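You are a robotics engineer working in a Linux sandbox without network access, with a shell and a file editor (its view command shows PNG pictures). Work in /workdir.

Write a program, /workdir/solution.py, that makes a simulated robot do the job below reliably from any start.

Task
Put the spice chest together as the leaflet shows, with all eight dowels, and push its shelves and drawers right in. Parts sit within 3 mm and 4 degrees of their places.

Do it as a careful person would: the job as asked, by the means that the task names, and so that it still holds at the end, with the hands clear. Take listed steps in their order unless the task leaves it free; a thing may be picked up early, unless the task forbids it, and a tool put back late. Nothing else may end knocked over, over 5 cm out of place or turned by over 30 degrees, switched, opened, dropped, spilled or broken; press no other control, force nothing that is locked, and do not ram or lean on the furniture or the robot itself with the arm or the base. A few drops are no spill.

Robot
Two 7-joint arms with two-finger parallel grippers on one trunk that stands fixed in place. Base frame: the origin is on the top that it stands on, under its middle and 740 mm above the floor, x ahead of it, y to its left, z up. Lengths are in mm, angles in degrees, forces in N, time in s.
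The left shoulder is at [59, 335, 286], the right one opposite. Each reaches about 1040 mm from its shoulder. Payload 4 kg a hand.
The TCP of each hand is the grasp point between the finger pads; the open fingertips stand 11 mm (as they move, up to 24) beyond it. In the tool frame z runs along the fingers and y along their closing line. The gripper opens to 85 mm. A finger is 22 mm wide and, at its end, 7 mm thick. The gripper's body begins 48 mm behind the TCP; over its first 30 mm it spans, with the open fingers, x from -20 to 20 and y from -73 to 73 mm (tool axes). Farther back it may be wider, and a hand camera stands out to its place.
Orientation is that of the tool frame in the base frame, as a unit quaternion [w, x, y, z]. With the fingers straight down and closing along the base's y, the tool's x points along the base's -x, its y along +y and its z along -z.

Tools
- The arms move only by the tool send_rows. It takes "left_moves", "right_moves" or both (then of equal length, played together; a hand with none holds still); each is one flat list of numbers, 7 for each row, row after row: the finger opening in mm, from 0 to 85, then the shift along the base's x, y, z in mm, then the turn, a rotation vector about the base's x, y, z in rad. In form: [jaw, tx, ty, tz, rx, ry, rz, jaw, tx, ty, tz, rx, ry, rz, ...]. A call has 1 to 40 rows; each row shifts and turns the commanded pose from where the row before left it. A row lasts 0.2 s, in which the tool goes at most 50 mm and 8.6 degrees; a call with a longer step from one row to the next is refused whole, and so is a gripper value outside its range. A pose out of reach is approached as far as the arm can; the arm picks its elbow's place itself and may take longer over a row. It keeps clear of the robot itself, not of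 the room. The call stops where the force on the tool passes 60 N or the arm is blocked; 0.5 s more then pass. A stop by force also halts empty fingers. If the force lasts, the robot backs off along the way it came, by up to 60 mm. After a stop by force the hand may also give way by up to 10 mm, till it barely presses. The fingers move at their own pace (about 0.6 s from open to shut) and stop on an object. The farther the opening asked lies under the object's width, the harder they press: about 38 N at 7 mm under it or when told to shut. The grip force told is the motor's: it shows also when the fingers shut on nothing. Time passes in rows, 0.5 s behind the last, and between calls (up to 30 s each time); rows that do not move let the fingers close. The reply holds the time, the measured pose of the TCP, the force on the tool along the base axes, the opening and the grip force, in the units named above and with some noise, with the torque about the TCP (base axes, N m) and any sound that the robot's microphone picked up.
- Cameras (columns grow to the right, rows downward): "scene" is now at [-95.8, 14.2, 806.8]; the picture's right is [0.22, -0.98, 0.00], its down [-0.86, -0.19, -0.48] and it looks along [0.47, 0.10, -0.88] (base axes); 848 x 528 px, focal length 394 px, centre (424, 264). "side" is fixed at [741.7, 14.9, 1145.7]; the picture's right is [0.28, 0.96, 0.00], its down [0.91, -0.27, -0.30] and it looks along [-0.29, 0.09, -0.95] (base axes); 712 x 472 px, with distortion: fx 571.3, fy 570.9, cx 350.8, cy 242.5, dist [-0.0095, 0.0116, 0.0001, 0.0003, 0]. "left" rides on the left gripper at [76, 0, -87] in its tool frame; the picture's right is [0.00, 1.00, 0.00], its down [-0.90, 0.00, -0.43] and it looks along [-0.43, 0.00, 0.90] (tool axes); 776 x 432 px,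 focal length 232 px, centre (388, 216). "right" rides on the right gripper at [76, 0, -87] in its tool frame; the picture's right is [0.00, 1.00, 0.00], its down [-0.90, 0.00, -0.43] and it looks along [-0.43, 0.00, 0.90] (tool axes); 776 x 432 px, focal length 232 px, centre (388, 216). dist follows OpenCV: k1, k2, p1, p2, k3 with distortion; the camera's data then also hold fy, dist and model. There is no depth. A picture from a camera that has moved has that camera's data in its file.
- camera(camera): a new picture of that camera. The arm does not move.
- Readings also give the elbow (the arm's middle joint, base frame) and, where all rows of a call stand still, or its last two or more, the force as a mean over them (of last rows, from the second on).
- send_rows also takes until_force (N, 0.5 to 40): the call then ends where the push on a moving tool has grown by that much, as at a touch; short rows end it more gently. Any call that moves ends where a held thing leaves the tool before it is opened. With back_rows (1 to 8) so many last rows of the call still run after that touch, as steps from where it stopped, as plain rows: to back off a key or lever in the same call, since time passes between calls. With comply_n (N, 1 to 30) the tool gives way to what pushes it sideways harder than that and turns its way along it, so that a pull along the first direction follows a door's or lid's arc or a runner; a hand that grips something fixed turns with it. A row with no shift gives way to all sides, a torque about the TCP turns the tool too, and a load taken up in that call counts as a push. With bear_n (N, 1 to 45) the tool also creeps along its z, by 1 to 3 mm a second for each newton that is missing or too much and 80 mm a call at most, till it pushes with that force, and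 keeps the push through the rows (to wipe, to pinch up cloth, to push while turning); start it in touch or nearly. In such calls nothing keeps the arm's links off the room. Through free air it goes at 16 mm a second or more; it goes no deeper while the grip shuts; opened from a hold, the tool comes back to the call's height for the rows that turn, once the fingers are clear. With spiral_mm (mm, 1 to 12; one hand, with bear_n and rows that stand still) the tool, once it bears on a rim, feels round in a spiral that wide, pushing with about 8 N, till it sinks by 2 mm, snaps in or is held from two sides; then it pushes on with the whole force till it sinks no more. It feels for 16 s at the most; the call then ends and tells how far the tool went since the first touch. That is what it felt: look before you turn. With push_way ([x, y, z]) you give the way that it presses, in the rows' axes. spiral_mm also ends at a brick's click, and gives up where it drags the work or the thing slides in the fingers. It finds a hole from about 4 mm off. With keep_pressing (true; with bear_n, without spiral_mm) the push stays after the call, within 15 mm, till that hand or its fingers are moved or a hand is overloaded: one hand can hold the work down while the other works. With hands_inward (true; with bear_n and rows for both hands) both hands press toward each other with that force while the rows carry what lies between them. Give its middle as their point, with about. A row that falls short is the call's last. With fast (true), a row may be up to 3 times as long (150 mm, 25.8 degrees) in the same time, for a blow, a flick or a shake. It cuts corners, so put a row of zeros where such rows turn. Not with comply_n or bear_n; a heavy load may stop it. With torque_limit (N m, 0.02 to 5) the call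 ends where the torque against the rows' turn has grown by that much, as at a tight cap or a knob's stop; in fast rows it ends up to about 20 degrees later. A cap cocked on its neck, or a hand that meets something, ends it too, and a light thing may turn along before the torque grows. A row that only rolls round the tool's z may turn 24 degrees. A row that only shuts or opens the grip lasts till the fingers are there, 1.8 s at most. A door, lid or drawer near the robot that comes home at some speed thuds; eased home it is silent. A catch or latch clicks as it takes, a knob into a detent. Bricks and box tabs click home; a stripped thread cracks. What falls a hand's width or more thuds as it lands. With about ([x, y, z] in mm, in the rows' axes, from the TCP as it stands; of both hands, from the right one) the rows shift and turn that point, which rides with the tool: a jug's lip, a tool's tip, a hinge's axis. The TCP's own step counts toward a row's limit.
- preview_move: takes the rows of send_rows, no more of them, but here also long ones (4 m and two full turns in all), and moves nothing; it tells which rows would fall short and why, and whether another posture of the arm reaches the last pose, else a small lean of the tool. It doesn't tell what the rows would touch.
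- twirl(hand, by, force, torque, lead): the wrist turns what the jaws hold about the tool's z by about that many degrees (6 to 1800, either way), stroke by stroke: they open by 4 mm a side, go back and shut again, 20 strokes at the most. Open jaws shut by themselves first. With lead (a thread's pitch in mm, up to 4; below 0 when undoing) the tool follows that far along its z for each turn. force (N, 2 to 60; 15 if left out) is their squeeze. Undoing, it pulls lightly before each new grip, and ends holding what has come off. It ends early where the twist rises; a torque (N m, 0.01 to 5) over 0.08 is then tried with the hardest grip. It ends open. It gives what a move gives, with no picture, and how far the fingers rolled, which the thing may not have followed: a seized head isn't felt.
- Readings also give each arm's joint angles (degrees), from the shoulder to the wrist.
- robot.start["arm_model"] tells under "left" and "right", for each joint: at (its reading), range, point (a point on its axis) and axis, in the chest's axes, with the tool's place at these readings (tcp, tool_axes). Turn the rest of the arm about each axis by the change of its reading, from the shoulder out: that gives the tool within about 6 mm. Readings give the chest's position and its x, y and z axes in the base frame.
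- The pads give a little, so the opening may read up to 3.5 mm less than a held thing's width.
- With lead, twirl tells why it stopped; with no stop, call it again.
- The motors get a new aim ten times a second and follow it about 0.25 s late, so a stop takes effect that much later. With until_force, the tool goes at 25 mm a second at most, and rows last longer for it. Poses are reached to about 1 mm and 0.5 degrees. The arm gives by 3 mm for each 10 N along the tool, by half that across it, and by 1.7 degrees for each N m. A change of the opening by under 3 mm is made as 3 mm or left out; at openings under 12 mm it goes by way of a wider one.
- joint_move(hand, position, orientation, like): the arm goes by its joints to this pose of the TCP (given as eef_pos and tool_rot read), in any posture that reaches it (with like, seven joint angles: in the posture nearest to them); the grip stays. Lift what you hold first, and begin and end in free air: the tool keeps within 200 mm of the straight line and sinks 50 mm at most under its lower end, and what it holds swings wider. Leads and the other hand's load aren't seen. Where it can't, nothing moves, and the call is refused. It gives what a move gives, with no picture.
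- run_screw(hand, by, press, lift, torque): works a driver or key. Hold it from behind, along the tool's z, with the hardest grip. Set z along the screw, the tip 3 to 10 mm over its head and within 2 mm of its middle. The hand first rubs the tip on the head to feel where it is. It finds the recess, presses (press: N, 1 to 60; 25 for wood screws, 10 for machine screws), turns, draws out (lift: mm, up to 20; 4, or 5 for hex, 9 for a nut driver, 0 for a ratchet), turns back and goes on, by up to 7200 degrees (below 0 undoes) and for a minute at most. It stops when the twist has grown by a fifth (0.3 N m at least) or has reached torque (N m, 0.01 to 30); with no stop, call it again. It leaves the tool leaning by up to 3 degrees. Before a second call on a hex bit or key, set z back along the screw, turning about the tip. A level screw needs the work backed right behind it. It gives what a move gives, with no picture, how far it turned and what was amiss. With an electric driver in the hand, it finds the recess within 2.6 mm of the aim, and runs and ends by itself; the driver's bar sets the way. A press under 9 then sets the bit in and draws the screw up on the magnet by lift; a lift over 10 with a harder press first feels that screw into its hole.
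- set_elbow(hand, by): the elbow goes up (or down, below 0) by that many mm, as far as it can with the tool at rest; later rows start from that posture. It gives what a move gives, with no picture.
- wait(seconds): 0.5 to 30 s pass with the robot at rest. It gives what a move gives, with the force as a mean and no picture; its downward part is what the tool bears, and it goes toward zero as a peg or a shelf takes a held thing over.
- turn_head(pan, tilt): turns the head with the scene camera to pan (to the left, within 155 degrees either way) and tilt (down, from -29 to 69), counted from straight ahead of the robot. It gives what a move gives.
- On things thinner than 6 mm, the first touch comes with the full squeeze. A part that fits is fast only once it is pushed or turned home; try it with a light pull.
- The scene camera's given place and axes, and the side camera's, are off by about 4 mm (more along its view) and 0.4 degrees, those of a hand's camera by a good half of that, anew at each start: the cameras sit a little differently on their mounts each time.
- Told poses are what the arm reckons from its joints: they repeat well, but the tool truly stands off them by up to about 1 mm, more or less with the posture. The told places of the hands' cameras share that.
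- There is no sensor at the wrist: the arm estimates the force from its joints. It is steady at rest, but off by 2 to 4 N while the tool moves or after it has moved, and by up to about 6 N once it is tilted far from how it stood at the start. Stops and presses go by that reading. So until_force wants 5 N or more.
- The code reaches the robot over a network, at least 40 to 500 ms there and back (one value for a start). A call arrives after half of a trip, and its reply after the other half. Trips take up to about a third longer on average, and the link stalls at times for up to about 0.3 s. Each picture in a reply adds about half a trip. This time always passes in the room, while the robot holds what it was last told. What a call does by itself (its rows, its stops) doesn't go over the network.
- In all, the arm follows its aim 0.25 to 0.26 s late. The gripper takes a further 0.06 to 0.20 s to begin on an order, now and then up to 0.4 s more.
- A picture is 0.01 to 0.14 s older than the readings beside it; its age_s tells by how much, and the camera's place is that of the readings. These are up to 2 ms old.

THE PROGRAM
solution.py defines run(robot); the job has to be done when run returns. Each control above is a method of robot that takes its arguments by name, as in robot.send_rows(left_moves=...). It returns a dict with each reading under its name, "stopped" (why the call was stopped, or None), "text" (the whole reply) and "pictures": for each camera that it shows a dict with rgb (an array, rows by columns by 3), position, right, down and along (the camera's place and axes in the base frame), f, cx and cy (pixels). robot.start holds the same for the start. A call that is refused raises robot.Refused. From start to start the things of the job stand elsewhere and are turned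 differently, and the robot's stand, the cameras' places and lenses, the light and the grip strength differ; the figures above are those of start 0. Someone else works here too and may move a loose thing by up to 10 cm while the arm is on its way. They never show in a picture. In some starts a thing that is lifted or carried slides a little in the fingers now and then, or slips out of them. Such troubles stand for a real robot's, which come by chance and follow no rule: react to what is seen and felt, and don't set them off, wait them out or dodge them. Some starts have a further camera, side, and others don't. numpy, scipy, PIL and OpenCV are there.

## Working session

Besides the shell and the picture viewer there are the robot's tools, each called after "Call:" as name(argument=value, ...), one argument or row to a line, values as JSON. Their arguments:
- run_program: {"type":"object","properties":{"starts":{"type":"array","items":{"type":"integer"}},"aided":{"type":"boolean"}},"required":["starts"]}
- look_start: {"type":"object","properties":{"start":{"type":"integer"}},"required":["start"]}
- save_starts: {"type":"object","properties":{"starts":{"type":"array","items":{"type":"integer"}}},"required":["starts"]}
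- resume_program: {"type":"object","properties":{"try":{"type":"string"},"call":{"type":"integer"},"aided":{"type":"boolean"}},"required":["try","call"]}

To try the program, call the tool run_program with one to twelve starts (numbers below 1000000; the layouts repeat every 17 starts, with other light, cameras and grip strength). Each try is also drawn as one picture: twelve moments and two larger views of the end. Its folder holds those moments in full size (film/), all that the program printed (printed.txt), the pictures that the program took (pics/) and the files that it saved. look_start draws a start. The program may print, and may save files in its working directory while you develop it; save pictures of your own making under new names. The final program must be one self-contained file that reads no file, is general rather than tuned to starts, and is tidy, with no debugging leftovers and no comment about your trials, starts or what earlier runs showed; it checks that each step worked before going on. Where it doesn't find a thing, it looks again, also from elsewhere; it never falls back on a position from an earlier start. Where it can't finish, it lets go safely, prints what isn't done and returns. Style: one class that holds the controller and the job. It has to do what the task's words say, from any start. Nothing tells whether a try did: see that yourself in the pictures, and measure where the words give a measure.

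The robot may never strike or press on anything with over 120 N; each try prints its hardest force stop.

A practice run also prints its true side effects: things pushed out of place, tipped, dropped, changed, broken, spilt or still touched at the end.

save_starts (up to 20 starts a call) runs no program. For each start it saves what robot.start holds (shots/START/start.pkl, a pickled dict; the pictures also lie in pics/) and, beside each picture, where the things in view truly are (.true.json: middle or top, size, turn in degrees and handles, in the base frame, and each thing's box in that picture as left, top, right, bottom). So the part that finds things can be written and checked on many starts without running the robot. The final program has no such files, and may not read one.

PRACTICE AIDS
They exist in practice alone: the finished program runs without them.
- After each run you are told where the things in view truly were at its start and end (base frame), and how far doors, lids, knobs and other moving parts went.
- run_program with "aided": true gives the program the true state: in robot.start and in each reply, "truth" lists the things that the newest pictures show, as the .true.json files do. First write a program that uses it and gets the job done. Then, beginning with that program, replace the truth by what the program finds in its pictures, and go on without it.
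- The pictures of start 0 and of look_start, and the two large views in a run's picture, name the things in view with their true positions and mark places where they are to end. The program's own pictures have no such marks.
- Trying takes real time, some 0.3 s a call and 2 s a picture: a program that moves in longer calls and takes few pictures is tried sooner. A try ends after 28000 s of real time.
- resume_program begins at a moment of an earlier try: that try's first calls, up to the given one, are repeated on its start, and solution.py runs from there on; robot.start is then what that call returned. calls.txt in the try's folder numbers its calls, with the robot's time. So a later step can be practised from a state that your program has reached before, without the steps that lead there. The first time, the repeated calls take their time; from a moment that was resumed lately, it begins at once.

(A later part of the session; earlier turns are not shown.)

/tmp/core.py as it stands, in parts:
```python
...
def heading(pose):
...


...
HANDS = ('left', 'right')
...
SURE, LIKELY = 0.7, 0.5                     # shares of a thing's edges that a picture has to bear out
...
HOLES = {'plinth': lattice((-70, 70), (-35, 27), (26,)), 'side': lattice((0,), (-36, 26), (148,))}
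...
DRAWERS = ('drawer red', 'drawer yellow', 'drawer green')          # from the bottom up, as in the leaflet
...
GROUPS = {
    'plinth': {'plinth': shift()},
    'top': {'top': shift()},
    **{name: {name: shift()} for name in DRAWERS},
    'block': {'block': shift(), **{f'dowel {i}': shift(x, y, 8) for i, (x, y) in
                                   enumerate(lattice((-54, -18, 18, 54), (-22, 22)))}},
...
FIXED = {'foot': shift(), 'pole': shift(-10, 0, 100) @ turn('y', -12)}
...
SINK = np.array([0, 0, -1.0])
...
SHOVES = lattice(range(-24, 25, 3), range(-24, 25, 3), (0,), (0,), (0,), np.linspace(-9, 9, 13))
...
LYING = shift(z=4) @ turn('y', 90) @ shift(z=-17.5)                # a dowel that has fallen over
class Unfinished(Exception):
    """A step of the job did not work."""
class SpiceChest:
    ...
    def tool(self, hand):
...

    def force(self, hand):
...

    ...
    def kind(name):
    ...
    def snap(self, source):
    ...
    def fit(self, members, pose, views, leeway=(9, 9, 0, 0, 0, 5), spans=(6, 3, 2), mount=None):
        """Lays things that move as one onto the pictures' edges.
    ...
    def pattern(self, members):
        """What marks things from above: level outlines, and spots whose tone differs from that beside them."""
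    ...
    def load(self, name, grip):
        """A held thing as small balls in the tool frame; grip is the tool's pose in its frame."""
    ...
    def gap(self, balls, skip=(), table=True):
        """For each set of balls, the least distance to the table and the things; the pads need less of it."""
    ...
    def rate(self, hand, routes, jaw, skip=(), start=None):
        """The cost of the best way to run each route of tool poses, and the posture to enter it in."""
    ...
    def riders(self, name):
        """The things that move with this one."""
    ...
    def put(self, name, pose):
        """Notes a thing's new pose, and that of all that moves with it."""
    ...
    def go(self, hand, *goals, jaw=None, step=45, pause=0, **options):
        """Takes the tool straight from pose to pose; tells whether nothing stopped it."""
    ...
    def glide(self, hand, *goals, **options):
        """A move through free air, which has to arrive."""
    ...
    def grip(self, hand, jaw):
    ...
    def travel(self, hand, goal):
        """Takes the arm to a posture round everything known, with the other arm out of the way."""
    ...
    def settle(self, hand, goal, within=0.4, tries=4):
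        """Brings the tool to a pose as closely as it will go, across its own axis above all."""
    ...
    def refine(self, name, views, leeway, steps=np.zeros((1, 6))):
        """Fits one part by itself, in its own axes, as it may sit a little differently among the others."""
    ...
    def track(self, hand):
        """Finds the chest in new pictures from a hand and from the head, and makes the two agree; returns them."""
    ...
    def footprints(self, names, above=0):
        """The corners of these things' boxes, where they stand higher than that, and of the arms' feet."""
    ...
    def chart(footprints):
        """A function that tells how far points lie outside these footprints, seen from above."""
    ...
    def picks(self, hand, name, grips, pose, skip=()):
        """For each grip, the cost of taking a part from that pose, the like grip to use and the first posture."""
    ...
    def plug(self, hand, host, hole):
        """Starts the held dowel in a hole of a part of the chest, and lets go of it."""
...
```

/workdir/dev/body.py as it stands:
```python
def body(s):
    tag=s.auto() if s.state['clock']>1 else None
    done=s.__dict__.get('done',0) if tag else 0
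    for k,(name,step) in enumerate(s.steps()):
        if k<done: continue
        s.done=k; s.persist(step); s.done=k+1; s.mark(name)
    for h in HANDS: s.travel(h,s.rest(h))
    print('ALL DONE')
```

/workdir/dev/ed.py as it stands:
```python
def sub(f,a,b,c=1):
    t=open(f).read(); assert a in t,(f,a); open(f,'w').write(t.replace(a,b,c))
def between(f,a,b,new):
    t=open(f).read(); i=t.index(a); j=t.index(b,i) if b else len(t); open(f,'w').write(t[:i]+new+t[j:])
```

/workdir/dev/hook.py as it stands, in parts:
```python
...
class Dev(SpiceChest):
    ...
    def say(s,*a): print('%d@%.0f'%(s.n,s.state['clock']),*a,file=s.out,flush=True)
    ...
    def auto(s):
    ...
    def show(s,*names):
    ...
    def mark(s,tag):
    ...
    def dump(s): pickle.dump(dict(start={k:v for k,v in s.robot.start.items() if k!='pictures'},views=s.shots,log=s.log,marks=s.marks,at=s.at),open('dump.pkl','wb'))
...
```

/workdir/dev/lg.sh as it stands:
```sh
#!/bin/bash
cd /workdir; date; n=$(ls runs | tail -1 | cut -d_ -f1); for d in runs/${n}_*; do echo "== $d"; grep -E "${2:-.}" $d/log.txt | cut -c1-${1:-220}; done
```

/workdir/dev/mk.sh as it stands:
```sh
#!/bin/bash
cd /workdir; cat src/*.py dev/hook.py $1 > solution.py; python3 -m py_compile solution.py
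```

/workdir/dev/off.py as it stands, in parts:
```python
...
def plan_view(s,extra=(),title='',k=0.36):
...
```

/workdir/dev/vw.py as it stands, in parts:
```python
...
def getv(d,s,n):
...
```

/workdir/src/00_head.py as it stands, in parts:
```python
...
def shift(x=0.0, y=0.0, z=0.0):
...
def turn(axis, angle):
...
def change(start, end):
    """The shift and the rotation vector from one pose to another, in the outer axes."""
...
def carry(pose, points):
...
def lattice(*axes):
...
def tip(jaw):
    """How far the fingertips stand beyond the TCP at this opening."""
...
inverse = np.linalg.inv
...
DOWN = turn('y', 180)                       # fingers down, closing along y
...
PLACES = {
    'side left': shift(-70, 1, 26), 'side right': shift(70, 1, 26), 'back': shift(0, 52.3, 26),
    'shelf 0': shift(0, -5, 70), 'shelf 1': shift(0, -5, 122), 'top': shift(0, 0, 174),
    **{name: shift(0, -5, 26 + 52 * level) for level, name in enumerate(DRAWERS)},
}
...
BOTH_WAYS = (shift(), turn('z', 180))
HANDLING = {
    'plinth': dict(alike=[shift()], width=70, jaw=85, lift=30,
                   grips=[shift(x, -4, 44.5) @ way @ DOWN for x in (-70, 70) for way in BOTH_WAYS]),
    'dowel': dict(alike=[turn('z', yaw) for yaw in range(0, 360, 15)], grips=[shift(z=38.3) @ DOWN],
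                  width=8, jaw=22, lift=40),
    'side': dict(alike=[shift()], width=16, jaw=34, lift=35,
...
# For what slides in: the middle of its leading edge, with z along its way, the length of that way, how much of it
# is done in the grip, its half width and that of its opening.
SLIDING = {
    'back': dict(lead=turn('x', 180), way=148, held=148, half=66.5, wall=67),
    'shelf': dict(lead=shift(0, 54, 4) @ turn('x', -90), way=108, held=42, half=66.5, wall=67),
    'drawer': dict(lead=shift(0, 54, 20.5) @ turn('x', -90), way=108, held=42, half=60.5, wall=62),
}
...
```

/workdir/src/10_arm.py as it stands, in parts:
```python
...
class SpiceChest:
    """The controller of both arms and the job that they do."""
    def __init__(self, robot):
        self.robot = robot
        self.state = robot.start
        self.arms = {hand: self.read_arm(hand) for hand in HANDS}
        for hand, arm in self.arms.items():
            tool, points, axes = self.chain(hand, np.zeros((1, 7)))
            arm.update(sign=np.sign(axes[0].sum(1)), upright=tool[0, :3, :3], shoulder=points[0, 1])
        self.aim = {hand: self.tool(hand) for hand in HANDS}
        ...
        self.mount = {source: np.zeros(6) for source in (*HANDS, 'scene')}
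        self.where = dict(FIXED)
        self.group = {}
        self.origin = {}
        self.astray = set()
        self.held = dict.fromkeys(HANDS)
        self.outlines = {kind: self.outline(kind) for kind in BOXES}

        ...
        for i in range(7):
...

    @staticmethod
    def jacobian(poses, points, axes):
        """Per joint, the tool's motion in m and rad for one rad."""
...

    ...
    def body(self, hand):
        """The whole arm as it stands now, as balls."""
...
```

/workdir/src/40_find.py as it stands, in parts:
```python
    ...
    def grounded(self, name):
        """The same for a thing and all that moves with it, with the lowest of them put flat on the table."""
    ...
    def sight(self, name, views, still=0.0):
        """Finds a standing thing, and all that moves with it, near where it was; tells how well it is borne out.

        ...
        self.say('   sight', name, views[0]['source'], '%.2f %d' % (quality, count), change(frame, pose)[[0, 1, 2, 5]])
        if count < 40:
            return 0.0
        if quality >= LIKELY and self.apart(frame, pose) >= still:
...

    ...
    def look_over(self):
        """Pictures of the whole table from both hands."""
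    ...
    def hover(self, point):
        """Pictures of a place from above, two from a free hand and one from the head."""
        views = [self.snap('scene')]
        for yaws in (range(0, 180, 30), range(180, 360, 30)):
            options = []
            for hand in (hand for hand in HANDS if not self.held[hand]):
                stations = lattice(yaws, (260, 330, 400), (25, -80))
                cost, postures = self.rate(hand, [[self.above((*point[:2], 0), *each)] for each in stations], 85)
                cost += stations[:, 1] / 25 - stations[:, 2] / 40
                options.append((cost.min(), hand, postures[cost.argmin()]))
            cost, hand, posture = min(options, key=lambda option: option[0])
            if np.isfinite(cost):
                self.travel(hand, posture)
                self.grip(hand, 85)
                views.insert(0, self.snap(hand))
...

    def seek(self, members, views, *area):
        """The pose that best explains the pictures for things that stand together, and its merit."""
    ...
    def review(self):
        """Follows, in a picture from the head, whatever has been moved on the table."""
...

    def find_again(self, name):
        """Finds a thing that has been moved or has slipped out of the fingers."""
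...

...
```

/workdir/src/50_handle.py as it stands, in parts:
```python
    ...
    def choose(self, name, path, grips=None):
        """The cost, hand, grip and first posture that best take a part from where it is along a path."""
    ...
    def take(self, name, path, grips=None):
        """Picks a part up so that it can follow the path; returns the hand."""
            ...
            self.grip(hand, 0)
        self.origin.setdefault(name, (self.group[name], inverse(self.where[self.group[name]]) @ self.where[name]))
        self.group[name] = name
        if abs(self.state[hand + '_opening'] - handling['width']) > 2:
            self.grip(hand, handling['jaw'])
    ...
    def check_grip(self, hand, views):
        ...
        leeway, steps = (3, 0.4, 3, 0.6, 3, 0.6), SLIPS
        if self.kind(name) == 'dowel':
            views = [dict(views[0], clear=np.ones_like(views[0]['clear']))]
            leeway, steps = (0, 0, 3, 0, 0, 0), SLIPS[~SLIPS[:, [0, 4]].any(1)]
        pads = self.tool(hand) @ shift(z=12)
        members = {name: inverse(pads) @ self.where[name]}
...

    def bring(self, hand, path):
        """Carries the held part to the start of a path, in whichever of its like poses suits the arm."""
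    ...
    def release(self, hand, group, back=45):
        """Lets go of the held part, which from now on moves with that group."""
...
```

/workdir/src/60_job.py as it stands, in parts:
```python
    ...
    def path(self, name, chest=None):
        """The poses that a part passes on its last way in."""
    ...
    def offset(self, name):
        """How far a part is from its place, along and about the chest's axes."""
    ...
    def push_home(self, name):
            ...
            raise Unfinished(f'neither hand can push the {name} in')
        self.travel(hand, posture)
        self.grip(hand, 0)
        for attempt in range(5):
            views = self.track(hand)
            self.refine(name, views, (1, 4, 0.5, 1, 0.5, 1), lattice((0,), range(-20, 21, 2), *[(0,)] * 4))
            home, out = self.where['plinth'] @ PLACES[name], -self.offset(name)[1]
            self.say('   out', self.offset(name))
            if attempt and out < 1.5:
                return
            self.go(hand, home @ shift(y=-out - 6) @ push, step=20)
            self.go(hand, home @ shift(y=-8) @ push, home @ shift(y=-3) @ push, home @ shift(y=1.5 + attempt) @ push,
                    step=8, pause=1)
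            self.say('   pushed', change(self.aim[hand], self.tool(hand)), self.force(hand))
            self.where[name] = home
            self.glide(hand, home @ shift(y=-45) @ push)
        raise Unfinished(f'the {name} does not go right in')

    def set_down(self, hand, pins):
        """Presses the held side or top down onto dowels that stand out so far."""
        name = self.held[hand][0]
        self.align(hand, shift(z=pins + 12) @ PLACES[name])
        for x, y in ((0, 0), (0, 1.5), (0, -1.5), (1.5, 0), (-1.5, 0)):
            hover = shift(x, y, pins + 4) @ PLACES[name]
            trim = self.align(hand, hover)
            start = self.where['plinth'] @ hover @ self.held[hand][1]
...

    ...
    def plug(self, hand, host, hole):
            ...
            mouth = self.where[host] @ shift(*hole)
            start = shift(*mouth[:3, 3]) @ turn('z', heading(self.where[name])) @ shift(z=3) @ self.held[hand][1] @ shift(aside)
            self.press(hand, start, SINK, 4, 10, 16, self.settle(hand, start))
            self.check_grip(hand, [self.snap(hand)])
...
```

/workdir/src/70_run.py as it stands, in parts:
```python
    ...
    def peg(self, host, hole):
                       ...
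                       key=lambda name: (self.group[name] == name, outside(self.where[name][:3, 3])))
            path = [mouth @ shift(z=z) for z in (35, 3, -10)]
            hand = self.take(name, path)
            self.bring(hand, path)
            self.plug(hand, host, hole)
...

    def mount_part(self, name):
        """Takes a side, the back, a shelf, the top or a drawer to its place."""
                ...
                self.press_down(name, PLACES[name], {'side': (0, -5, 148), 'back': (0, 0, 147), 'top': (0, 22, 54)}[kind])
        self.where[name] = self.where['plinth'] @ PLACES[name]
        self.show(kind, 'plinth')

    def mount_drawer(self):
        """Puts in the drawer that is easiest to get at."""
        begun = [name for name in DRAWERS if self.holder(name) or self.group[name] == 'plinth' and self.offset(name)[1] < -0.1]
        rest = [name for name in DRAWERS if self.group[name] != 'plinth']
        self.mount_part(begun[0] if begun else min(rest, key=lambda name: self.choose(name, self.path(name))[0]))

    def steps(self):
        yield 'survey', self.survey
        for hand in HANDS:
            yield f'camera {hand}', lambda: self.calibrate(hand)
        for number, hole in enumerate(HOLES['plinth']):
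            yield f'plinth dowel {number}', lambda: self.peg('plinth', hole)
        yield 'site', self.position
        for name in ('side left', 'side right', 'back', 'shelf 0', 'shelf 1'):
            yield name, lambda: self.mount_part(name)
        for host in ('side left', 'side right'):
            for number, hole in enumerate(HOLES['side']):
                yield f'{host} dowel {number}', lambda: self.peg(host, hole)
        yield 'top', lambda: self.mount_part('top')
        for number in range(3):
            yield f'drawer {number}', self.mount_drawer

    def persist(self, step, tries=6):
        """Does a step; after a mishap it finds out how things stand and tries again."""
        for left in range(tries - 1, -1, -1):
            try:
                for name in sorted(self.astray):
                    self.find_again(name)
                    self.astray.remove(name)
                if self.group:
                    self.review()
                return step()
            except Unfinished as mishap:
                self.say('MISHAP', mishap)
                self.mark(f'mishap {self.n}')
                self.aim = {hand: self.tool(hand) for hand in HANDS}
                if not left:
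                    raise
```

```bash
cd /workdir && cat > dev/moves0.py <<'E'
import sys,pickle,numpy as np,glob,os
for f in sorted(glob.glob('/workdir/runs/*/dump.pkl')):
    d=pickle.load(open(f,'rb'))
    if d['start']['clock']>1 or not d['start'].get('truth'): continue
    T0={}
    for t in d['start']['truth']: T0.setdefault(t['name'],[]).append(np.r_[t['centre'],t['yaw']])
    seen=set(); out=[]
    for v in d['views']:
        for t in v.get('truth') or []:
            k=t['name']; p=np.r_[t['centre'],t['yaw']]
            if k not in T0 or k in seen: continue
            q=min(T0[k],key=lambda q:np.linalg.norm(q[:3]-p[:3]))
            if np.linalg.norm(q[:2]-p[:2])>3.5 and abs(q[2]-p[2])<2 and 'fluted' not in k and not (k=='spice drawer' and len(T0[k])<3): seen.add(k); out.append((v['n'],k,(p-q).astype(int).tolist()))
    print(f.split('/')[-2],len(d['views']),out)
E
python3 dev/moves0.py; du -sh runs; df -h /workdir | tail -1
```

```text
011_start19 31 []
011_start20 31 []
011_start21 20 []
017_start34 61 [(184, 'chest plinth', [-18, 48, 0, -96])]
017_start36 34 [(199, 'chest plinth', [-25, 13, 0, 185])]
017_start37 28 []
017_start41 34 [(185, 'chest plinth', [18, 53, 0, 50])]
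020_start35 184 [(214, 'chest plinth', [11, -40, 0, -22])]
020_start38 179 [(209, 'chest plinth', [12, -43, 0, -117])]
020_start39 181 [(208, 'chest plinth', [-80, 49, 0, 15])]
020_start42 167 [(204, 'chest plinth', [-69, 26, 0, 117])]
1.9G	runs
/dev/vda        252G  3.5G   78G   5% /
```

```bash
cd /workdir && python3 - <<'E'
import sys; sys.path.insert(0,'dev')
from ed import *
between('src/60_job.py',"        self.travel(hand, posture)\n        self.grip(hand, 0)\n        for attempt in range(5):","    def set_down",'''        self.travel(hand, posture)
        self.grip(hand, 0)
        out = self.protrusion(name, self.track(hand))
        for beyond in (2, 3, 4.5, 6):
            home = self.where['plinth'] @ PLACES[name]
            self.go(hand, home @ shift(y=-out - 6) @ push, step=20)
            self.go(hand, *[home @ shift(y=y) @ push for y in (-8, -3, beyond)], step=8, pause=1)
            self.say('   pushed', change(self.aim[hand], self.tool(hand)), self.force(hand))
            reached, self.where[name] = self.tool(hand), home
            self.glide(hand, home @ shift(y=-45) @ push)
            seen = self.protrusion(name, self.track(hand))
            felt = (push - inverse(self.where['plinth'] @ PLACES[name]) @ reached)[1, 3]
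            self.say('   out seen %.1f felt %.1f' % (seen, felt))
            if felt < 1.5 and seen < SLIDING[self.kind(name)]['doubt']:
                return
            out = max(seen, felt)
        raise Unfinished(f'the {name} does not go right in')

    def protrusion(self, name, views):
        """How far the pictures show a shelf or a drawer standing out of the chest."""
        self.refine(name, views, (1, 4, 0.5, 1, 0.5, 1), lattice((0,), range(-20, 21, 2), *[(0,)] * 4))
        return -self.offset(name)[1]

''')
sub('src/00_head.py',"""# is done in the grip, its half width and that of its opening.""","""# is done in the grip, its half width and that of its opening, and how far out it may seem to be when it is in.""")
sub('src/00_head.py',"held=42, half=66.5, wall=67)","held=42, half=66.5, wall=67, doubt=3)")
sub('src/00_head.py',"held=42, half=60.5, wall=62)","held=42, half=60.5, wall=62, doubt=9)")
# lying dowel
sub('src/00_head.py',"""                  width=8, jaw=22, lift=40),""","""                  width=8, jaw=22, lift=40,
                  others=[shift(z=z) @ turn('y', tilt) @ shift(z=reach) @ way @ DOWN
                          for tilt, z, reach in ((90, 28, 21.3), (80, 27, 23.2), (68, 27, 25.4)) for way in BOTH_WAYS]),""")
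E
python3 - <<'E'
import sys; sys.path.insert(0,'/workdir/dev')
from off import *
for g in HANDLING['dowel']['others']:
    c=carry(g,[(-11,0,tip(8)),(11,0,tip(8))]); print(c.round(1).tolist(), g[:3,2], g[:3,0])
E
```

```text
[[-3.0, 0.0, 17.0], [-3.0, 0.0, 39.0]] [-1.  0. -0.] [-0.  0.  1.]
[[-3.0, 0.0, 39.0], [-3.0, -0.0, 17.0]] [-1.  0. -0.] [ 0. -0. -1.]
[[0.8, 0.0, 16.0], [-3.0, 0.0, 37.6]] [-0.98  0.   -0.17] [-0.17  0.    0.98]
[[-3.0, 0.0, 37.6], [0.8, -0.0, 16.0]] [-0.98  0.   -0.17] [ 0.17 -0.   -0.98]
[[5.1, 0.0, 17.2], [-3.1, 0.0, 37.6]] [-0.93  0.   -0.37] [-0.37  0.    0.93]
[[-3.1, 0.0, 37.6], [5.1, -0.0, 17.2]] [-0.93  0.   -0.37] [ 0.37 -0.   -0.93]
```

```bash
cd /workdir && python3 - <<'E'
import sys; sys.path.insert(0,'dev')
from ed import *
between('src/40_find.py',"    def find_again(self, name):","    @staticmethod\n    def above",'''    def fallen(self, name, views, *area):
        """Looks for a dowel that lies on the table or on something low; returns the merit and its pose."""
        found = [(0.0, None)]
        for level in (0, 5, 19, 26, 29):
            lying = shift(z=level) @ LYING
            merit, pose = self.seek({name: lying}, views, *area)
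            if merit and abs(self.gap(np.array([[*carry(pose @ lying, (0, 0, 17.5)), 4]]), [name])) < 2:
                found.append((merit, pose @ lying))
        return max(found, key=lambda each: each[0])

    def find_again(self, name):
        """Finds a thing that has been moved or has slipped out of the fingers."""
        last = self.where[name][:3, 3]
        holder, seat = self.origin[name] if self.group[name] == name and name not in GROUPS else (None, None)
        if self.group[name] == name:
            self.where[name] = self.where[holder] @ seat if holder else shift(*last[:2]) @ turn('z', heading(self.where[name]))
        for area in ((last[:2], (170, 170)), ()):
            views = self.hover(last) if area else [*self.look_over(), self.snap('scene')]
            if holder:
                self.sight(holder, views)
                self.where[name] = self.where[holder] @ seat
                steps = np.zeros((1, 6)) if self.kind(name) == 'dowel' else SHOVES[SHOVES[:, 5] == 0]
                if self.refine(name, views, (3, 3, 1, 2, 2, 2), steps) >= SURE:
                    self.group[name] = holder
                    return
                merit, pose = self.fallen(name, views, *area) if self.kind(name) == 'dowel' else (0, None)
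            elif self.sight(name, views) >= SURE:
                return
            else:
                members = self.grounded(name)[0]
                merit, pose = self.seek(members, views, *area)
                pose = pose @ members[name] if merit else None
            if merit >= 0.9:
                return self.put(name, pose)
        raise Unfinished(f'the {name} cannot be found where a hand could take it')

''')
sub('src/50_handle.py',"""        self.origin.setdefault(name, (self.group[name], inverse(self.where[self.group[name]]) @ self.where[name]))
        self.group[name] = name
""","""        if name in GROUPS or self.group[name] != name:
            holder = 'foot' if name in GROUPS else self.group[name]
            self.origin[name] = holder, inverse(self.where[holder]) @ self.where[name]
        self.group[name] = name
""")
sub('src/50_handle.py',"""        if self.kind(name) == 'dowel':
            views =""","""        if self.kind(name) == 'dowel':
            if abs(grip[2, 2]) < 0.9:
                return
            views =""")
open('src/50_handle.py','a').write('''
    def put_back(self, hand):
        """Sets the held part down where it was taken from."""
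        name = self.held[hand][0]
        holder, seat = self.origin[name]
        path = [shift(z=z) @ self.where[holder] @ seat for z in (HANDLING[self.kind(name)]['lift'], 0)]
        self.bring(hand, path)
        self.settle(hand, path[0] @ self.held[hand][1])
        self.go(hand, path[1] @ self.held[hand][1], step=10, until_force=10)
        self.release(hand, name if name in GROUPS else holder)
''')
sub('src/60_job.py',"""            start = shift(*mouth[:3, 3]) @ turn('z', heading(self.where[name])) @ shift(z=3) @ self.held[hand][1] @ shift(aside)
""","""            spot = mouth[:3, 3] - 3 * SINK + aside * np.cross(SINK, self.tool(hand)[:3, 1])
            start = shift(*spot) @ turn('z', heading(self.where[name])) @ self.held[hand][1]
""")
between('src/70_run.py',"            path = [mouth @ shift(z=z)","            self.bring(hand, path)","""            path = [mouth @ shift(z=z) for z in (35, 3, -10)]
            hand = self.take(name, path, HANDLING['dowel']['others'] if self.where[name][2, 2] < 0.5 else None)
""")
between('src/70_run.py',"    def mount_drawer(self):",None,'''    def mount_drawer(self):
        """Puts in the drawer that is easiest to get at."""
        rest = [name for name in DRAWERS if name not in self.fitted]
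        begun = [name for name in rest if self.holder(name) or self.group[name] == 'plinth']
        self.mount_part(min(begun or rest, key=lambda name: self.choose(name, self.path(name))[0]))

    def steps(self):
        """The job in the leaflet's order: for each step what it is called, its method and its arguments."""
        def dowels(host):
            return [(f'dowel {k} of the {host}', self.peg, host, hole)
                    for k, hole in enumerate(HOLES[self.kind(host)], 1)]

        def parts(*names):
            return [(f'the {name}', self.mount_part, name) for name in names]

        return [('finding the parts', self.survey),
                *[(f'checking the {hand} camera', self.calibrate, hand) for hand in HANDS],
                *dowels('plinth'), ('making room before the plinth', self.position),
                *parts('side left', 'side right', 'back', 'shelf 0', 'shelf 1'),
                *dowels('side left'), *dowels('side right'), *parts('top'),
                *[(f'the {count} drawer', self.mount_drawer) for count in ('first', 'second', 'third')]]

    def persist(self, step, *arguments, tries=6):
        """Does a step; after a mishap it finds out how things stand and tries again."""
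        for left in range(tries - 1, -1, -1):
            try:
                for name in sorted(self.astray):
                    self.find_again(name)
                    self.astray.remove(name)
                self.review()
                return step(*arguments)
            except (Unfinished, self.robot.Refused) as mishap:
                self.say('MISHAP', mishap)
                self.mark(f'mishap {self.n}')
                self.aim = {hand: self.tool(hand) for hand in HANDS}
                if not left:
                    raise Unfinished(str(mishap)) from mishap

    def withdraw(self):
        """Puts down what is still held and takes both hands clear."""
        for hand in filter(self.held.get, HANDS):
            try:
                self.put_back(hand)
            except (Unfinished, self.robot.Refused):
                if self.held[hand]:
                    self.go(hand, shift(z=-self.tool(hand)[2, 3]) @ self.aim[hand], step=10, until_force=8)
                    self.held[hand] = None
                    self.grip(hand, 50)
        for hand in HANDS:
            try:
                self.travel(hand, self.rest(hand))
            except (Unfinished, self.robot.Refused):
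                self.go(hand, self.tool(hand) @ shift(z=-60), step=15, until_force=10)

    def run(self):
        steps = self.steps()
        try:
            while steps:
                self.persist(*steps[0][1:])
                steps.pop(0)
            print('The spice chest is put together.')
        except Unfinished as mishap:
            print(f'Stopped: {mishap}. Not done: {", ".join(step[0] for step in steps)}.')
        self.withdraw()


def run(robot):
    SpiceChest(robot).run()
''')
sub('src/70_run.py',"        self.where[name] = self.where['plinth'] @ PLACES[name]\n","        self.where[name] = self.where['plinth'] @ PLACES[name]\n        self.fitted.add(name)\n")
sub('src/10_arm.py',"        self.astray = set()\n","        self.astray, self.fitted = set(), set()\n")
sub('src/40_find.py','''        views = [self.snap('scene')]
        for group in GROUPS:
            if group in self.group.values() and not self.holder(group) and group not in self.astray:
                members, frame = self.grounded(group)
                _, quality, count = self.fit(members, frame, views, (5, 5, 0, 0, 0, 3), (3, 2))
                if count >= 60 and quality < 0.8 and all(self.pattern(members)):
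                    merit, pose = self.seek(members, views, frame[:2, 3], (125, 125))
                    self.say('   review', group, '%.2f %d' % (quality, count), 'merit %.2f' % merit)
                    if merit >= 1 and self.fit(members, pose, views, spans=(2,))[1] > max(quality + 0.15, 0.8):
                        self.say('   MOVED', group, change(frame, pose))
                        self.put(group, pose @ members[group])
''','''        groups = [group for group in GROUPS if self.group.get(group) == group and not self.holder(group)]
        views = [self.snap('scene')] if groups else []
        for group in groups:
            members, frame = self.grounded(group)
            _, quality, count = self.fit(members, frame, views, (5, 5, 0, 0, 0, 3), (3, 2))
            if count >= 60 and quality < (0.55 if group == 'stand' else 0.8) and all(self.pattern(members)):
                merit, pose = self.seek(members, views, frame[:2, 3], (125, 125))
                self.say('   review', group, '%.2f %d' % (quality, count), 'merit %.2f' % merit)
                if merit >= 1 and self.fit(members, pose, views, spans=(2,))[1] > max(quality + 0.15, 0.8):
                    self.say('   MOVED', group, change(frame, pose))
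                    self.put(group, pose @ members[group])
''')
sub('src/40_find.py',"        self.where = dict(FIXED)\n        views","        self.where, self.group = dict(FIXED), {}\n        views")
open('dev/body.py','w').write('''def body(s):
    tag=s.auto() if s.state['clock']>1 else None
    done=s.__dict__.get('done',0) if tag else 0
    s.__dict__.setdefault('fitted',set())
    try:
        for k,(name,*step) in enumerate(s.steps()):
            if k<done: continue
            s.done=k; s.persist(*step); s.done=k+1; s.mark(name)
        print('ALL DONE')
    except Unfinished as e: print('GAVE UP',name,e); s.say('GAVE UP',name,e)
    s.withdraw()
''')
E
grep -n "MARK" runs/020_start35/log.txt | cut -c1-80 | head -40
```

```text
11:23@64 MARK survey
15:37@94 MARK camera left
19:51@124 MARK camera right
36:90@162 MARK plinth dowel 0
51:126@197 MARK plinth dowel 1
66:167@236 MARK plinth dowel 2
81:202@270 MARK plinth dowel 3
91:215@315 MARK site
95:227@331 MARK side left brought
110:250@347 MARK side left
114:261@360 MARK side right brought
129:285@377 MARK side right
135:296@394 MARK back brought
153:314@416 MARK back
159:326@446 MARK shelf 0 brought
183:351@474 MARK shelf 0
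189:364@500 MARK shelf 1 brought
221:390@533 MARK shelf 1
237:430@579 MARK side left dowel 0
251:467@613 MARK side left dowel 1
267:506@649 MARK side right dowel 0
281:543@683 MARK side right dowel 1
287:553@700 MARK top brought
306:585@726 MARK top
312:597@745 MARK drawer yellow brought
361:640@798 MARK mishap 640
367:652@817 MARK drawer green brought
415:698@872 MARK mishap 698
421:709@900 MARK drawer red brought
464:757@955 MARK mishap 757
```

```bash
cd /workdir && cat > dev/body_drop.py <<'E'
def body(s):
    tag=s.auto() if s.state['clock']>1 else None
    done=s.__dict__.get('done',0) if tag else 0
    s.__dict__.setdefault('fitted',set())
    bring=s.bring; drops=[0]
    def bad(hand,path):
        name=s.held[hand][0]
        if s.kind(name)=='dowel' and s.held[hand][1][2,2]<-.9 and drops[0]==0:
            drops[0]=1
            free=s.chart(s.footprints([n for n in s.where if n!=name])); inside=s.chart([s.table])
            P=lattice(range(100,800,10),range(-500,500,10),(0,)); ok=(free(P)>55)&(inside(P)<-25)
            p=P[ok][np.linalg.norm(P[ok]-s.where[name][:3,3],axis=1).argmin()]
            s.say('DROP at',p)
            bring(hand,[shift(*p)@shift(z=60),shift(*p)@shift(z=20)])
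            s.glide(hand,shift(*p)@shift(z=12)@turn('z',heading(s.where[name]))@turn('y',35)@s.held[hand][1])
            s.held[hand]=None; s.grip(hand,40); s.glide(hand,shift(z=50)@s.aim[hand]); s.astray.add(name)
            raise Unfinished('test drop')
        return bring(hand,path)
    s.bring=bad
    try:
        for k,(name,*step) in enumerate(s.steps()):
            if k<done or k>done+1: continue
            drops[0]=0
            s.done=k; s.persist(*step); s.done=k+1; s.mark(name); s.show('fluted')
        print('ALL DONE')
    except Unfinished as e: print('GAVE UP',name,e); s.say('GAVE UP',name,e)
    s.withdraw()
E
dev/mk.sh dev/body_drop.py
```

```text
(no output)
```

Call:
resume_program(
  try="020_start35",
  call=51,
  aided=true,
)

```text
start 35: the program ran to its end; ended at 141 s after 12 calls; force stops 0; side effects: none; picture: runs/021_start35/film.png
truly, at the start (base frame, mm): chest plinth middle [413.0, 121.0, 13.0], turned 66.0 degrees; chest side middle [265.0, -74.0, 82.0], turned 40.0 degrees; chest side middle [320.0, -27.0, 82.0], turned -140.0 degrees; chest back middle [131.0, -182.0, 82.0], turned 44.0 degrees; chest shelf middle [214.0, -268.0, 62.0], turned 44.0 degrees; chest shelf middle [174.0, -226.0, 62.0], turned 44.0 degrees; fluted dowel middle [423.0, -183.0, 26.0], turned 53.0 degrees; fluted dowel middle [445.0, -154.0, 26.0], turned 53.0 degrees; fluted dowel middle [467.0, -125.0, 26.0], turned 53.0 degrees; fluted dowel middle [488.0, -96.0, 26.0], turned 53.0 degrees; fluted dowel middle [388.0, -156.0, 26.0], turned 53.0 degrees; fluted dowel middle [410.0, -127.0, 26.0], turned 53.0 degrees; fluted dowel middle [431.0, -99.0, 26.0], turned 53.0 degrees; fluted dowel middle [453.0,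 -70.0, 26.0], turned 53.0 degrees; chest top middle [684.0, 416.0, 27.0], turned 61.0 degrees; spice drawer middle [786.0, 210.0, 21.0], turned -57.0 degrees
truly, at the end (base frame, mm): chest plinth middle [413.0, 121.0, 13.0], turned 66.0 degrees; chest side middle [265.0, -74.0, 82.0], turned 40.0 degrees; chest side middle [320.0, -27.0, 82.0], turned -140.0 degrees; chest back middle [131.0, -182.0, 82.0], turned 44.0 degrees; chest shelf middle [214.0, -268.0, 62.0], turned 44.0 degrees; chest shelf middle [174.0, -226.0, 62.0], turned 44.0 degrees; fluted dowel middle [367.0, -221.0, 4.0], turned 89.0 degrees; fluted dowel middle [444.0, -154.0, 26.0], turned 53.0 degrees; fluted dowel middle [466.0, -126.0, 26.0], turned 53.0 degrees; fluted dowel middle [488.0, -98.0, 26.0], turned 53.0 degrees; fluted dowel middle [388.0, -156.0, 26.0], turned 53.0 degrees; fluted dowel middle [409.0, -128.0, 26.0], turned 53.0 degrees; fluted dowel middle [431.0, -99.0, 26.0], turned 53.0 degrees; fluted dowel middle [453.0, -71.0, 26.0], turned 53.0 degrees; chest top middle [684.0, 416.0, 27.0], turned 61.0 degrees; spice drawer middle [786.0, 210.0, 21.0], turned -57.0 degrees
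FAILED AttributeError("Can't get local object 'body.<locals>.bad'")
```

```bash
cd /workdir && dev/lg.sh 200 | grep -v register
```

```text
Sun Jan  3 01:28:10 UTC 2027
== runs/021_start35
51@124 restored /workdir/runs/020_start35/dump.pkl camera right
52@124 take dowel 0 right cost 8.7
54@129    sight dowel 0 right 0.82 244 [ 1.21  1.26 -0.53 -0.16]
54@129    refine dowel 0 1.00 21 [-0.01  0.13 -0.05  0.02 -0.12  0.  ]
59@136 DROP at [ 340. -220.    0.]
63@141 MISHAP test drop
63@141 Traceback (most recent call last):
  File "solution.py", line 1709, in persist
    return step(*arguments)
  File "solution.py", line 1644, in peg
    self.bring(hand, path)
    ~~~~~~~~~~^^^^^^^^^^^^
  File "solution.py", line 1815, in bad
    raise Unfinished('test drop')
<run_path>.Unfinished: test drop
During handling of the above exception, another exception occurred:
Traceback (most recent call last):
  File "solution.py", line 1795, in run
    try: body(s)
         ~~~~^^^
  File "solution.py", line 1822, in body
    s.done=k; s.persist(*step); s.done=k+1; s.mark(name); s.show('fluted')
              ~~~~~~~~~^^^^^^^
  File "solution.py", line 1712, in persist
    self.mark(f'mishap {self.n}')
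    ~~~~~~~~~^^^^^^^^^^^^^^^^^^^^
  File "solution.py", line 1789, in mark
    s.marks[tag]=pickle.dumps({k:v for k,v in s.__dict__.items() if k not in('robot','state','log','shots','out','marks','at','outlines','truth')}); s.at[tag]=np.r_[s.tool('left')[:3,3],s.tool('right'
                 ~~~~~~~~~~~~^^^^^^^^^^^^^^^^^^^^^^^^^^^^^^^^^^^^^^^^^^^^^^^^^^^^^^^^^^^^^^^^^^^^^^^^^^^^^^^^^^^^^^^^^^^^^^^^^^^^^^^^^^^^^^^^^^^^^^
AttributeError: Can't get local object 'body.<locals>.bad'
```

```bash
cd /workdir && sed -i 's/    s.bring=bad/    Dev.bring=lambda self,h,p: bad(h,p)/' dev/body_drop.py && dev/mk.sh dev/body_drop.py
```

```text
(no output)
```

Call:
resume_program(
  try="020_start35",
  call=51,
  aided=true,
)

```text
start 35: the program ran to its end; ended at 166 s after 25 calls; force stops 0; side effects: none; picture: runs/022_start35/film.png
truly, at the start (base frame, mm): chest plinth middle [413.0, 121.0, 13.0], turned 66.0 degrees; chest side middle [265.0, -74.0, 82.0], turned 40.0 degrees; chest side middle [320.0, -27.0, 82.0], turned -140.0 degrees; chest back middle [131.0, -182.0, 82.0], turned 44.0 degrees; chest shelf middle [214.0, -268.0, 62.0], turned 44.0 degrees; chest shelf middle [174.0, -226.0, 62.0], turned 44.0 degrees; fluted dowel middle [423.0, -183.0, 26.0], turned 53.0 degrees; fluted dowel middle [445.0, -154.0, 26.0], turned 53.0 degrees; fluted dowel middle [467.0, -125.0, 26.0], turned 53.0 degrees; fluted dowel middle [488.0, -96.0, 26.0], turned 53.0 degrees; fluted dowel middle [388.0, -156.0, 26.0], turned 53.0 degrees; fluted dowel middle [410.0, -127.0, 26.0], turned 53.0 degrees; fluted dowel middle [431.0, -99.0, 26.0], turned 53.0 degrees; fluted dowel middle [453.0, -70.0, 26.0], turned 53.0 degrees; chest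 top middle [684.0, 416.0, 27.0], turned 61.0 degrees; spice drawer middle [786.0, 210.0, 21.0], turned -57.0 degrees
truly, at the end (base frame, mm): chest plinth middle [413.0, 121.0, 13.0], turned 66.0 degrees; chest side middle [265.0, -74.0, 82.0], turned 40.0 degrees; chest side middle [320.0, -27.0, 82.0], turned -140.0 degrees; chest back middle [131.0, -182.0, 82.0], turned 44.0 degrees; chest shelf middle [214.0, -268.0, 62.0], turned 44.0 degrees; chest shelf middle [174.0, -226.0, 62.0], turned 44.0 degrees; fluted dowel middle [364.0, -226.0, 4.0], turned 74.0 degrees; fluted dowel middle [445.0, -154.0, 26.0], turned 53.0 degrees; fluted dowel middle [466.0, -125.0, 26.0], turned 53.0 degrees; fluted dowel middle [488.0, -97.0, 26.0], turned 53.0 degrees; fluted dowel middle [388.0, -156.0, 26.0], turned 53.0 degrees; fluted dowel middle [410.0, -127.0, 26.0], turned 53.0 degrees; fluted dowel middle [431.0, -99.0, 26.0], turned 53.0 degrees; fluted dowel middle [453.0, -70.0, 26.0], turned 53.0 degrees; chest top middle [684.0, 416.0, 27.0], turned 61.0 degrees; spice drawer middle [786.0, 210.0, 21.0], turned -57.0 degrees
GAVE UP dowel 1 of the plinth neither hand can take the dowel 0 to its place
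```

```bash
cd /workdir && dev/lg.sh 200 | grep -v register
```

```text
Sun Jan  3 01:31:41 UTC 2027
== runs/022_start35
51@124 restored /workdir/runs/020_start35/dump.pkl camera right
52@124 take dowel 0 right cost 8.7
54@129    sight dowel 0 right 0.83 244 [ 1.43  1.2  -0.56 -0.11]
54@129    refine dowel 0 1.00 21 [-0.    0.01 -0.    0.02 -0.06  0.  ]
59@136 DROP at [ 340. -220.    0.]
63@141 MISHAP test drop
63@141 MARK mishap 63
70@148    sight block right 0.89 620 [-0.75 -0.36  0.13 -0.05]
70@148    refine dowel 0 0.41 56 [-0.77  0.74  0.01  0.09 -0.19  0.02]
70@148    seek ['dowel 0'] [1.61]
70@148    seek ['dowel 0'] [1.52]
70@148    seek ['dowel 0'] [1.2]
70@148    seek ['dowel 0'] [1.14 1.33 1.07 0.91]
70@148    seek ['dowel 0'] [1.07 1.17 0.96 1.02]
71@148 MISHAP neither hand can take the dowel 0 to its place
71@148 MARK mishap 71
72@148 MISHAP neither hand can take the dowel 0 to its place
72@148 MARK mishap 72
73@148 MISHAP neither hand can take the dowel 0 to its place
73@148 MARK mishap 73
74@148 MISHAP neither hand can take the dowel 0 to its place
74@148 MARK mishap 74
75@148 MISHAP neither hand can take the dowel 0 to its place
75@148 MARK mishap 75
75@148 GAVE UP dowel 1 of the plinth neither hand can take the dowel 0 to its place
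```

```bash
cd /workdir && cat > /tmp/t.py <<'E'
import sys; sys.path.insert(0,'/workdir/dev')
from vw import *
d,s=load('022_start35'); s.__dict__.update(pickle.loads(d['marks']['mishap 71']))
V,v=getv(d,s,71)
name='dowel 0'; print(s.where[name].round(2), carry(s.where[name],(0,0,17.5)))
G=HANDLING['dowel']['others']
mouth=s.where['plinth']@shift(*HOLES['plinth'][0]); path=[mouth@shift(z=z) for z in (35,3,-10)]
for h in HANDS:
    c,g,p=s.picks(h,name,G,s.where[name]); print(h,c)
    print([s.rate(h,[[pose@a@gg for pose in path] for a in HANDLING['dowel']['alike']],18,[name],s.rest(h))[0].min() for gg in G])
cv2.imwrite('/tmp/m.png',plan_view(s,k=0.6))
E
python3 /tmp/t.py
```

```text
[[  -0.     -0.28   -0.96  380.99]
 [   0.     -0.96    0.28 -231.02]
 [  -1.      0.      0.      4.  ]
 [   0.      0.      0.      1.  ]] [ 364.17 -226.18    4.  ]
left [27.31 17.76   inf 11.91   inf   inf]
[np.float64(inf), np.float64(inf), np.float64(29.23069284874783), np.float64(inf), np.float64(4.91972506326444), np.float64(inf)]
right [26.05 24.66   inf   inf   inf   inf]
[np.float64(inf), np.float64(inf), np.float64(15.54159921054293), np.float64(inf), np.float64(4.7372489531784305), np.float64(inf)]
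```

```bash
cd /workdir && python3 - <<'E'
import sys; sys.path.insert(0,'dev')
from ed import *
between('src/70_run.py',"    def peg(self, host, hole):","        home = self.where[host]",'''    def take_dowel(self, path):
        """Takes a dowel, one that has fallen over as soon as a hand can get at it; returns the hand."""
        spare = [name for name in self.group if self.kind(name) == 'dowel' and self.group[name] != 'plinth']
        for name in filter(self.holder, spare):
            return self.holder(name)
        for name in 2 * [name for name in spare if self.group[name] == name]:
            self.where[name] = self.where[name] @ shift(z=35) @ turn('y', 180)
            if np.isfinite(self.choose(name, path, HANDLING['dowel']['others'])[0]):
                return self.take(name, path, HANDLING['dowel']['others'])
        standing, outside = [name for name in spare if self.group[name] != name], self.chart([self.table])
        if not standing:
            raise Unfinished('no dowel is left that a hand can get at')
        return self.take(max(standing, key=lambda name: outside(self.where[name][:3, 3])), path)

    def peg(self, host, hole):
        """Sets a dowel into a hole and presses it home."""
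        mouth = self.where[host] @ shift(*hole)
        name = next((name for name in self.riders('plinth') if self.kind(name) == 'dowel'
                     and np.linalg.norm((self.where[name] - mouth)[:3, 3]) < 30), None)
        if not name:
            path = [mouth @ shift(z=z) for z in (35, 3, -10)]
            hand = self.take_dowel(path)
            name = self.held[hand][0]
            self.bring(hand, path)
            self.plug(hand, host, hole)
''')
E
dev/mk.sh dev/body_drop.py; cat >> /tmp/t.py <<'E'
s.where[name]=s.where[name]@shift(z=35)@turn('y',180)
for h in HANDS:
    c,g,p=s.picks(h,name,G,s.where[name]); print(h,c)
E
python3 /tmp/t.py | tail -2
```

```text
left [17.71 19.96 11.73 23.57   inf   inf]
right [22.85 17.37 14.72 10.17 11.89  9.53]
```

Call:
resume_program(
  try="020_start35",
  call=51,
  aided=true,
)

```text
start 35: the program ran to its end; ended at 330 s after 136 calls; force stops 0; side effects: none; picture: runs/023_start35/film.png
truly, at the start (base frame, mm): chest plinth middle [413.0, 121.0, 13.0], turned 66.0 degrees; chest side middle [265.0, -74.0, 82.0], turned 40.0 degrees; chest side middle [320.0, -27.0, 82.0], turned -140.0 degrees; chest back middle [131.0, -182.0, 82.0], turned 44.0 degrees; chest shelf middle [214.0, -268.0, 62.0], turned 44.0 degrees; chest shelf middle [174.0, -226.0, 62.0], turned 44.0 degrees; fluted dowel middle [423.0, -183.0, 26.0], turned 53.0 degrees; fluted dowel middle [445.0, -154.0, 26.0], turned 53.0 degrees; fluted dowel middle [467.0, -125.0, 26.0], turned 53.0 degrees; fluted dowel middle [488.0, -96.0, 26.0], turned 53.0 degrees; fluted dowel middle [388.0, -156.0, 26.0], turned 53.0 degrees; fluted dowel middle [410.0, -127.0, 26.0], turned 53.0 degrees; fluted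 dowel middle [431.0, -99.0, 26.0], turned 53.0 degrees; fluted dowel middle [453.0, -70.0, 26.0], turned 53.0 degrees; chest top middle [684.0, 416.0, 27.0], turned 61.0 degrees; spice drawer middle [786.0, 210.0, 21.0], turned -57.0 degrees
truly, at the end (base frame, mm): chest plinth middle [413.0, 121.0, 13.0], turned 66.0 degrees; chest side middle [265.0, -74.0, 82.0], turned 40.0 degrees; chest side middle [320.0, -28.0, 82.0], turned -139.0 degrees; chest back middle [131.0, -182.0, 82.0], turned 44.0 degrees; chest shelf middle [214.0, -268.0, 62.0], turned 44.0 degrees; chest shelf middle [174.0, -226.0, 62.0], turned 44.0 degrees; fluted dowel middle [416.0, 43.0, 28.0], turned 88.0 degrees; fluted dowel middle [360.0, 68.0, 28.0], turned 33.0 degrees; fluted dowel middle [466.0, -125.0, 26.0], turned 53.0 degrees; fluted dowel middle [488.0, -97.0, 26.0], turned 53.0 degrees; fluted dowel middle [388.0, -156.0, 26.0], turned 53.0 degrees; fluted dowel middle [410.0, -128.0, 26.0], turned 53.0 degrees; fluted dowel middle [431.0, -99.0, 26.0], turned 53.0 degrees; fluted dowel middle [453.0, -70.0, 26.0], turned 53.0 degrees; chest top middle [684.0, 416.0, 27.0], turned 61.0 degrees; spice drawer middle [786.0, 210.0, 21.0], turned -57.0 degrees
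ALL DONE
```

```bash
cd /workdir && dev/lg.sh 200 | grep -v register
```

```text
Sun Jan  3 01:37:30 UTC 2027
== runs/023_start35
51@124 restored /workdir/runs/020_start35/dump.pkl camera right
52@124 take dowel 0 right cost 8.7
54@129    sight dowel 0 right 0.83 244 [ 1.44  1.27 -0.63 -0.12]
54@129    refine dowel 0 1.00 21 [-0.01  0.07 -0.03 -0.   -0.02  0.  ]
59@136 DROP at [ 340. -220.    0.]
63@141 MISHAP test drop
63@141 MARK mishap 63
70@148    sight block right 0.91 620 [-0.54 -0.38 -0.09 -0.01]
70@148    refine dowel 0 0.39 55 [-0.53  0.56  0.   -0.04 -0.1   0.01]
70@148    seek ['dowel 0'] [1.58]
70@148    seek ['dowel 0'] [1.45]
70@148    seek ['dowel 0'] []
70@148    seek ['dowel 0'] [1.09 1.26 1.03 1.1 ]
70@148    seek ['dowel 0'] [1.03 1.1  1.16 1.14]
71@148 take dowel 0 right cost 16.2
73@161    refine dowel 0 0.95 30 [-0.11 -0.24  0.03  0.    0.02 -0.  ]
81@179    HELD off dowel 0 [-1.3 -0.  -0.3] yaw 23 tilt 1
82@179    sight plinth right 1.00 38 [0.71 0.25 0.23 0.1 ]
82@179    sight plinth scene 0.00 0 [0. 0. 0. 0.]
82@179    sight plinth right 1.00 38 [0.71 0.25 0.23 0.1 ]
82@179 MISHAP the chest is not where it was
82@179 MARK mishap 82
90@197    sight plinth left 1.00 288 [-0.18  0.15  0.1  -0.05]
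94@210    HELD off dowel 0 [-1.2 -0.3 -0.2] yaw 23 tilt 1
95@210    sight plinth right 0.98 100 [-0.24  0.45 -0.19  0.07]
101@216       4.5/7 5.8/12 7.5/13 8.4/17 8.2/2 side [ 0.5 -0.4] [ 2. -0.]
102@216    depth 5.180462636311773
108@223    sight plinth right 0.83 161 [ 0.37 -0.89 -0.11  0.01]
122@235       5.3/2 5.5/7 5.7/13 6.6/17 6.7/23 9.4/24 12.2/26 14.1/29 15.7/32 15.8/38 15.8/42 15.2/2 side [0.6 0.1] [ 0. -0.]
122@235    stands out 0.015088609172607903
123@236 MARK dowel 1 of the plinth
123@236    truth [(' dowel', [416, 42, 38], 88, 1, [20.0, 55.0]), (' dowel', [445, -154, 26], 53, 0, [8.0, 43.0]), (' dowel', [467, -125, 26], 53, 0, [8.0, 43.0]), (' dowel', [488, -96, 26], 53, 0, [8
124@236 take dowel 2 right cost 8.2
126@239    sight dowel 2 right 0.82 222 [ 0.16  0.43 -0.59  0.09]
126@239    refine dowel 2 1.00 20 [-0.03  0.22 -0.06  0.   -0.06 -0.  ]
131@245 DROP at [ 340. -220.    0.]
136@252 MISHAP test drop
136@252 MARK mishap 136
143@258    sight block right 0.87 559 [-0.44 -0.66  0.16 -0.24]
143@258    refine dowel 2 0.42 60 [-0.25  0.03  0.07  0.08  0.01 -0.  ]
143@258    seek ['dowel 2'] [1.66]
143@258    seek ['dowel 2'] [1.5]
143@258    seek ['dowel 2'] [1.11 1.44]
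143@258    seek ['dowel 2'] [1.11 1.18 1.02 0.97]
143@258    seek ['dowel 2'] [1.07 1.22 1.08 1.22]
144@258 take dowel 2 right cost 16.4
146@273    refine dowel 2 0.91 30 [ 0.08  0.29  0.07 -0.08 -0.01 -0.  ]
155@292    HELD off dowel 2 [-1.5  0.  -0.6] yaw -31 tilt 1
156@292    sight plinth right 0.95 107 [0.83 0.48 0.25 0.03]
165@300       5.1/3 7.1/7 9.1/10 10.4/14 10.2/0 side [0.5 0.4] [-2. -2.]
166@300    depth 7.210999205444615
173@315    sight plinth left 0.81 165 [-0.82 -0.03  0.13 -0.08]
185@326       5.8/0 6.2/6 6.6/12 9.4/15 12.6/15 14.6/20 14.7/27 14.7/34 14.8/40 14.1/2 side [-0.2 -0.3] [-0.  1.]
185@326    stands out -1.0274864847152614
186@327 MARK dowel 2 of the plinth
186@327    truth [(' dowel', [416, 43, 28], 88, 2, [10.0, 45.0]), (' dowel', [360, 68, 36], 33, 1, [18.0, 53.0]), (' dowel', [466, -125, 26], 53, 0, [8.0, 43.0]), (' dowel', [488, -97, 26], 53, 0, [8.
```

```bash
cd /workdir && python3 - <<'E'
import sys; sys.path.insert(0,'dev')
from ed import *
sub('src/40_find.py',"        if count < 40:\n","        if count < (40 if quality < 0.9 else 25):\n")
E
dev/mk.sh dev/body.py
```

```text
(no output)
```

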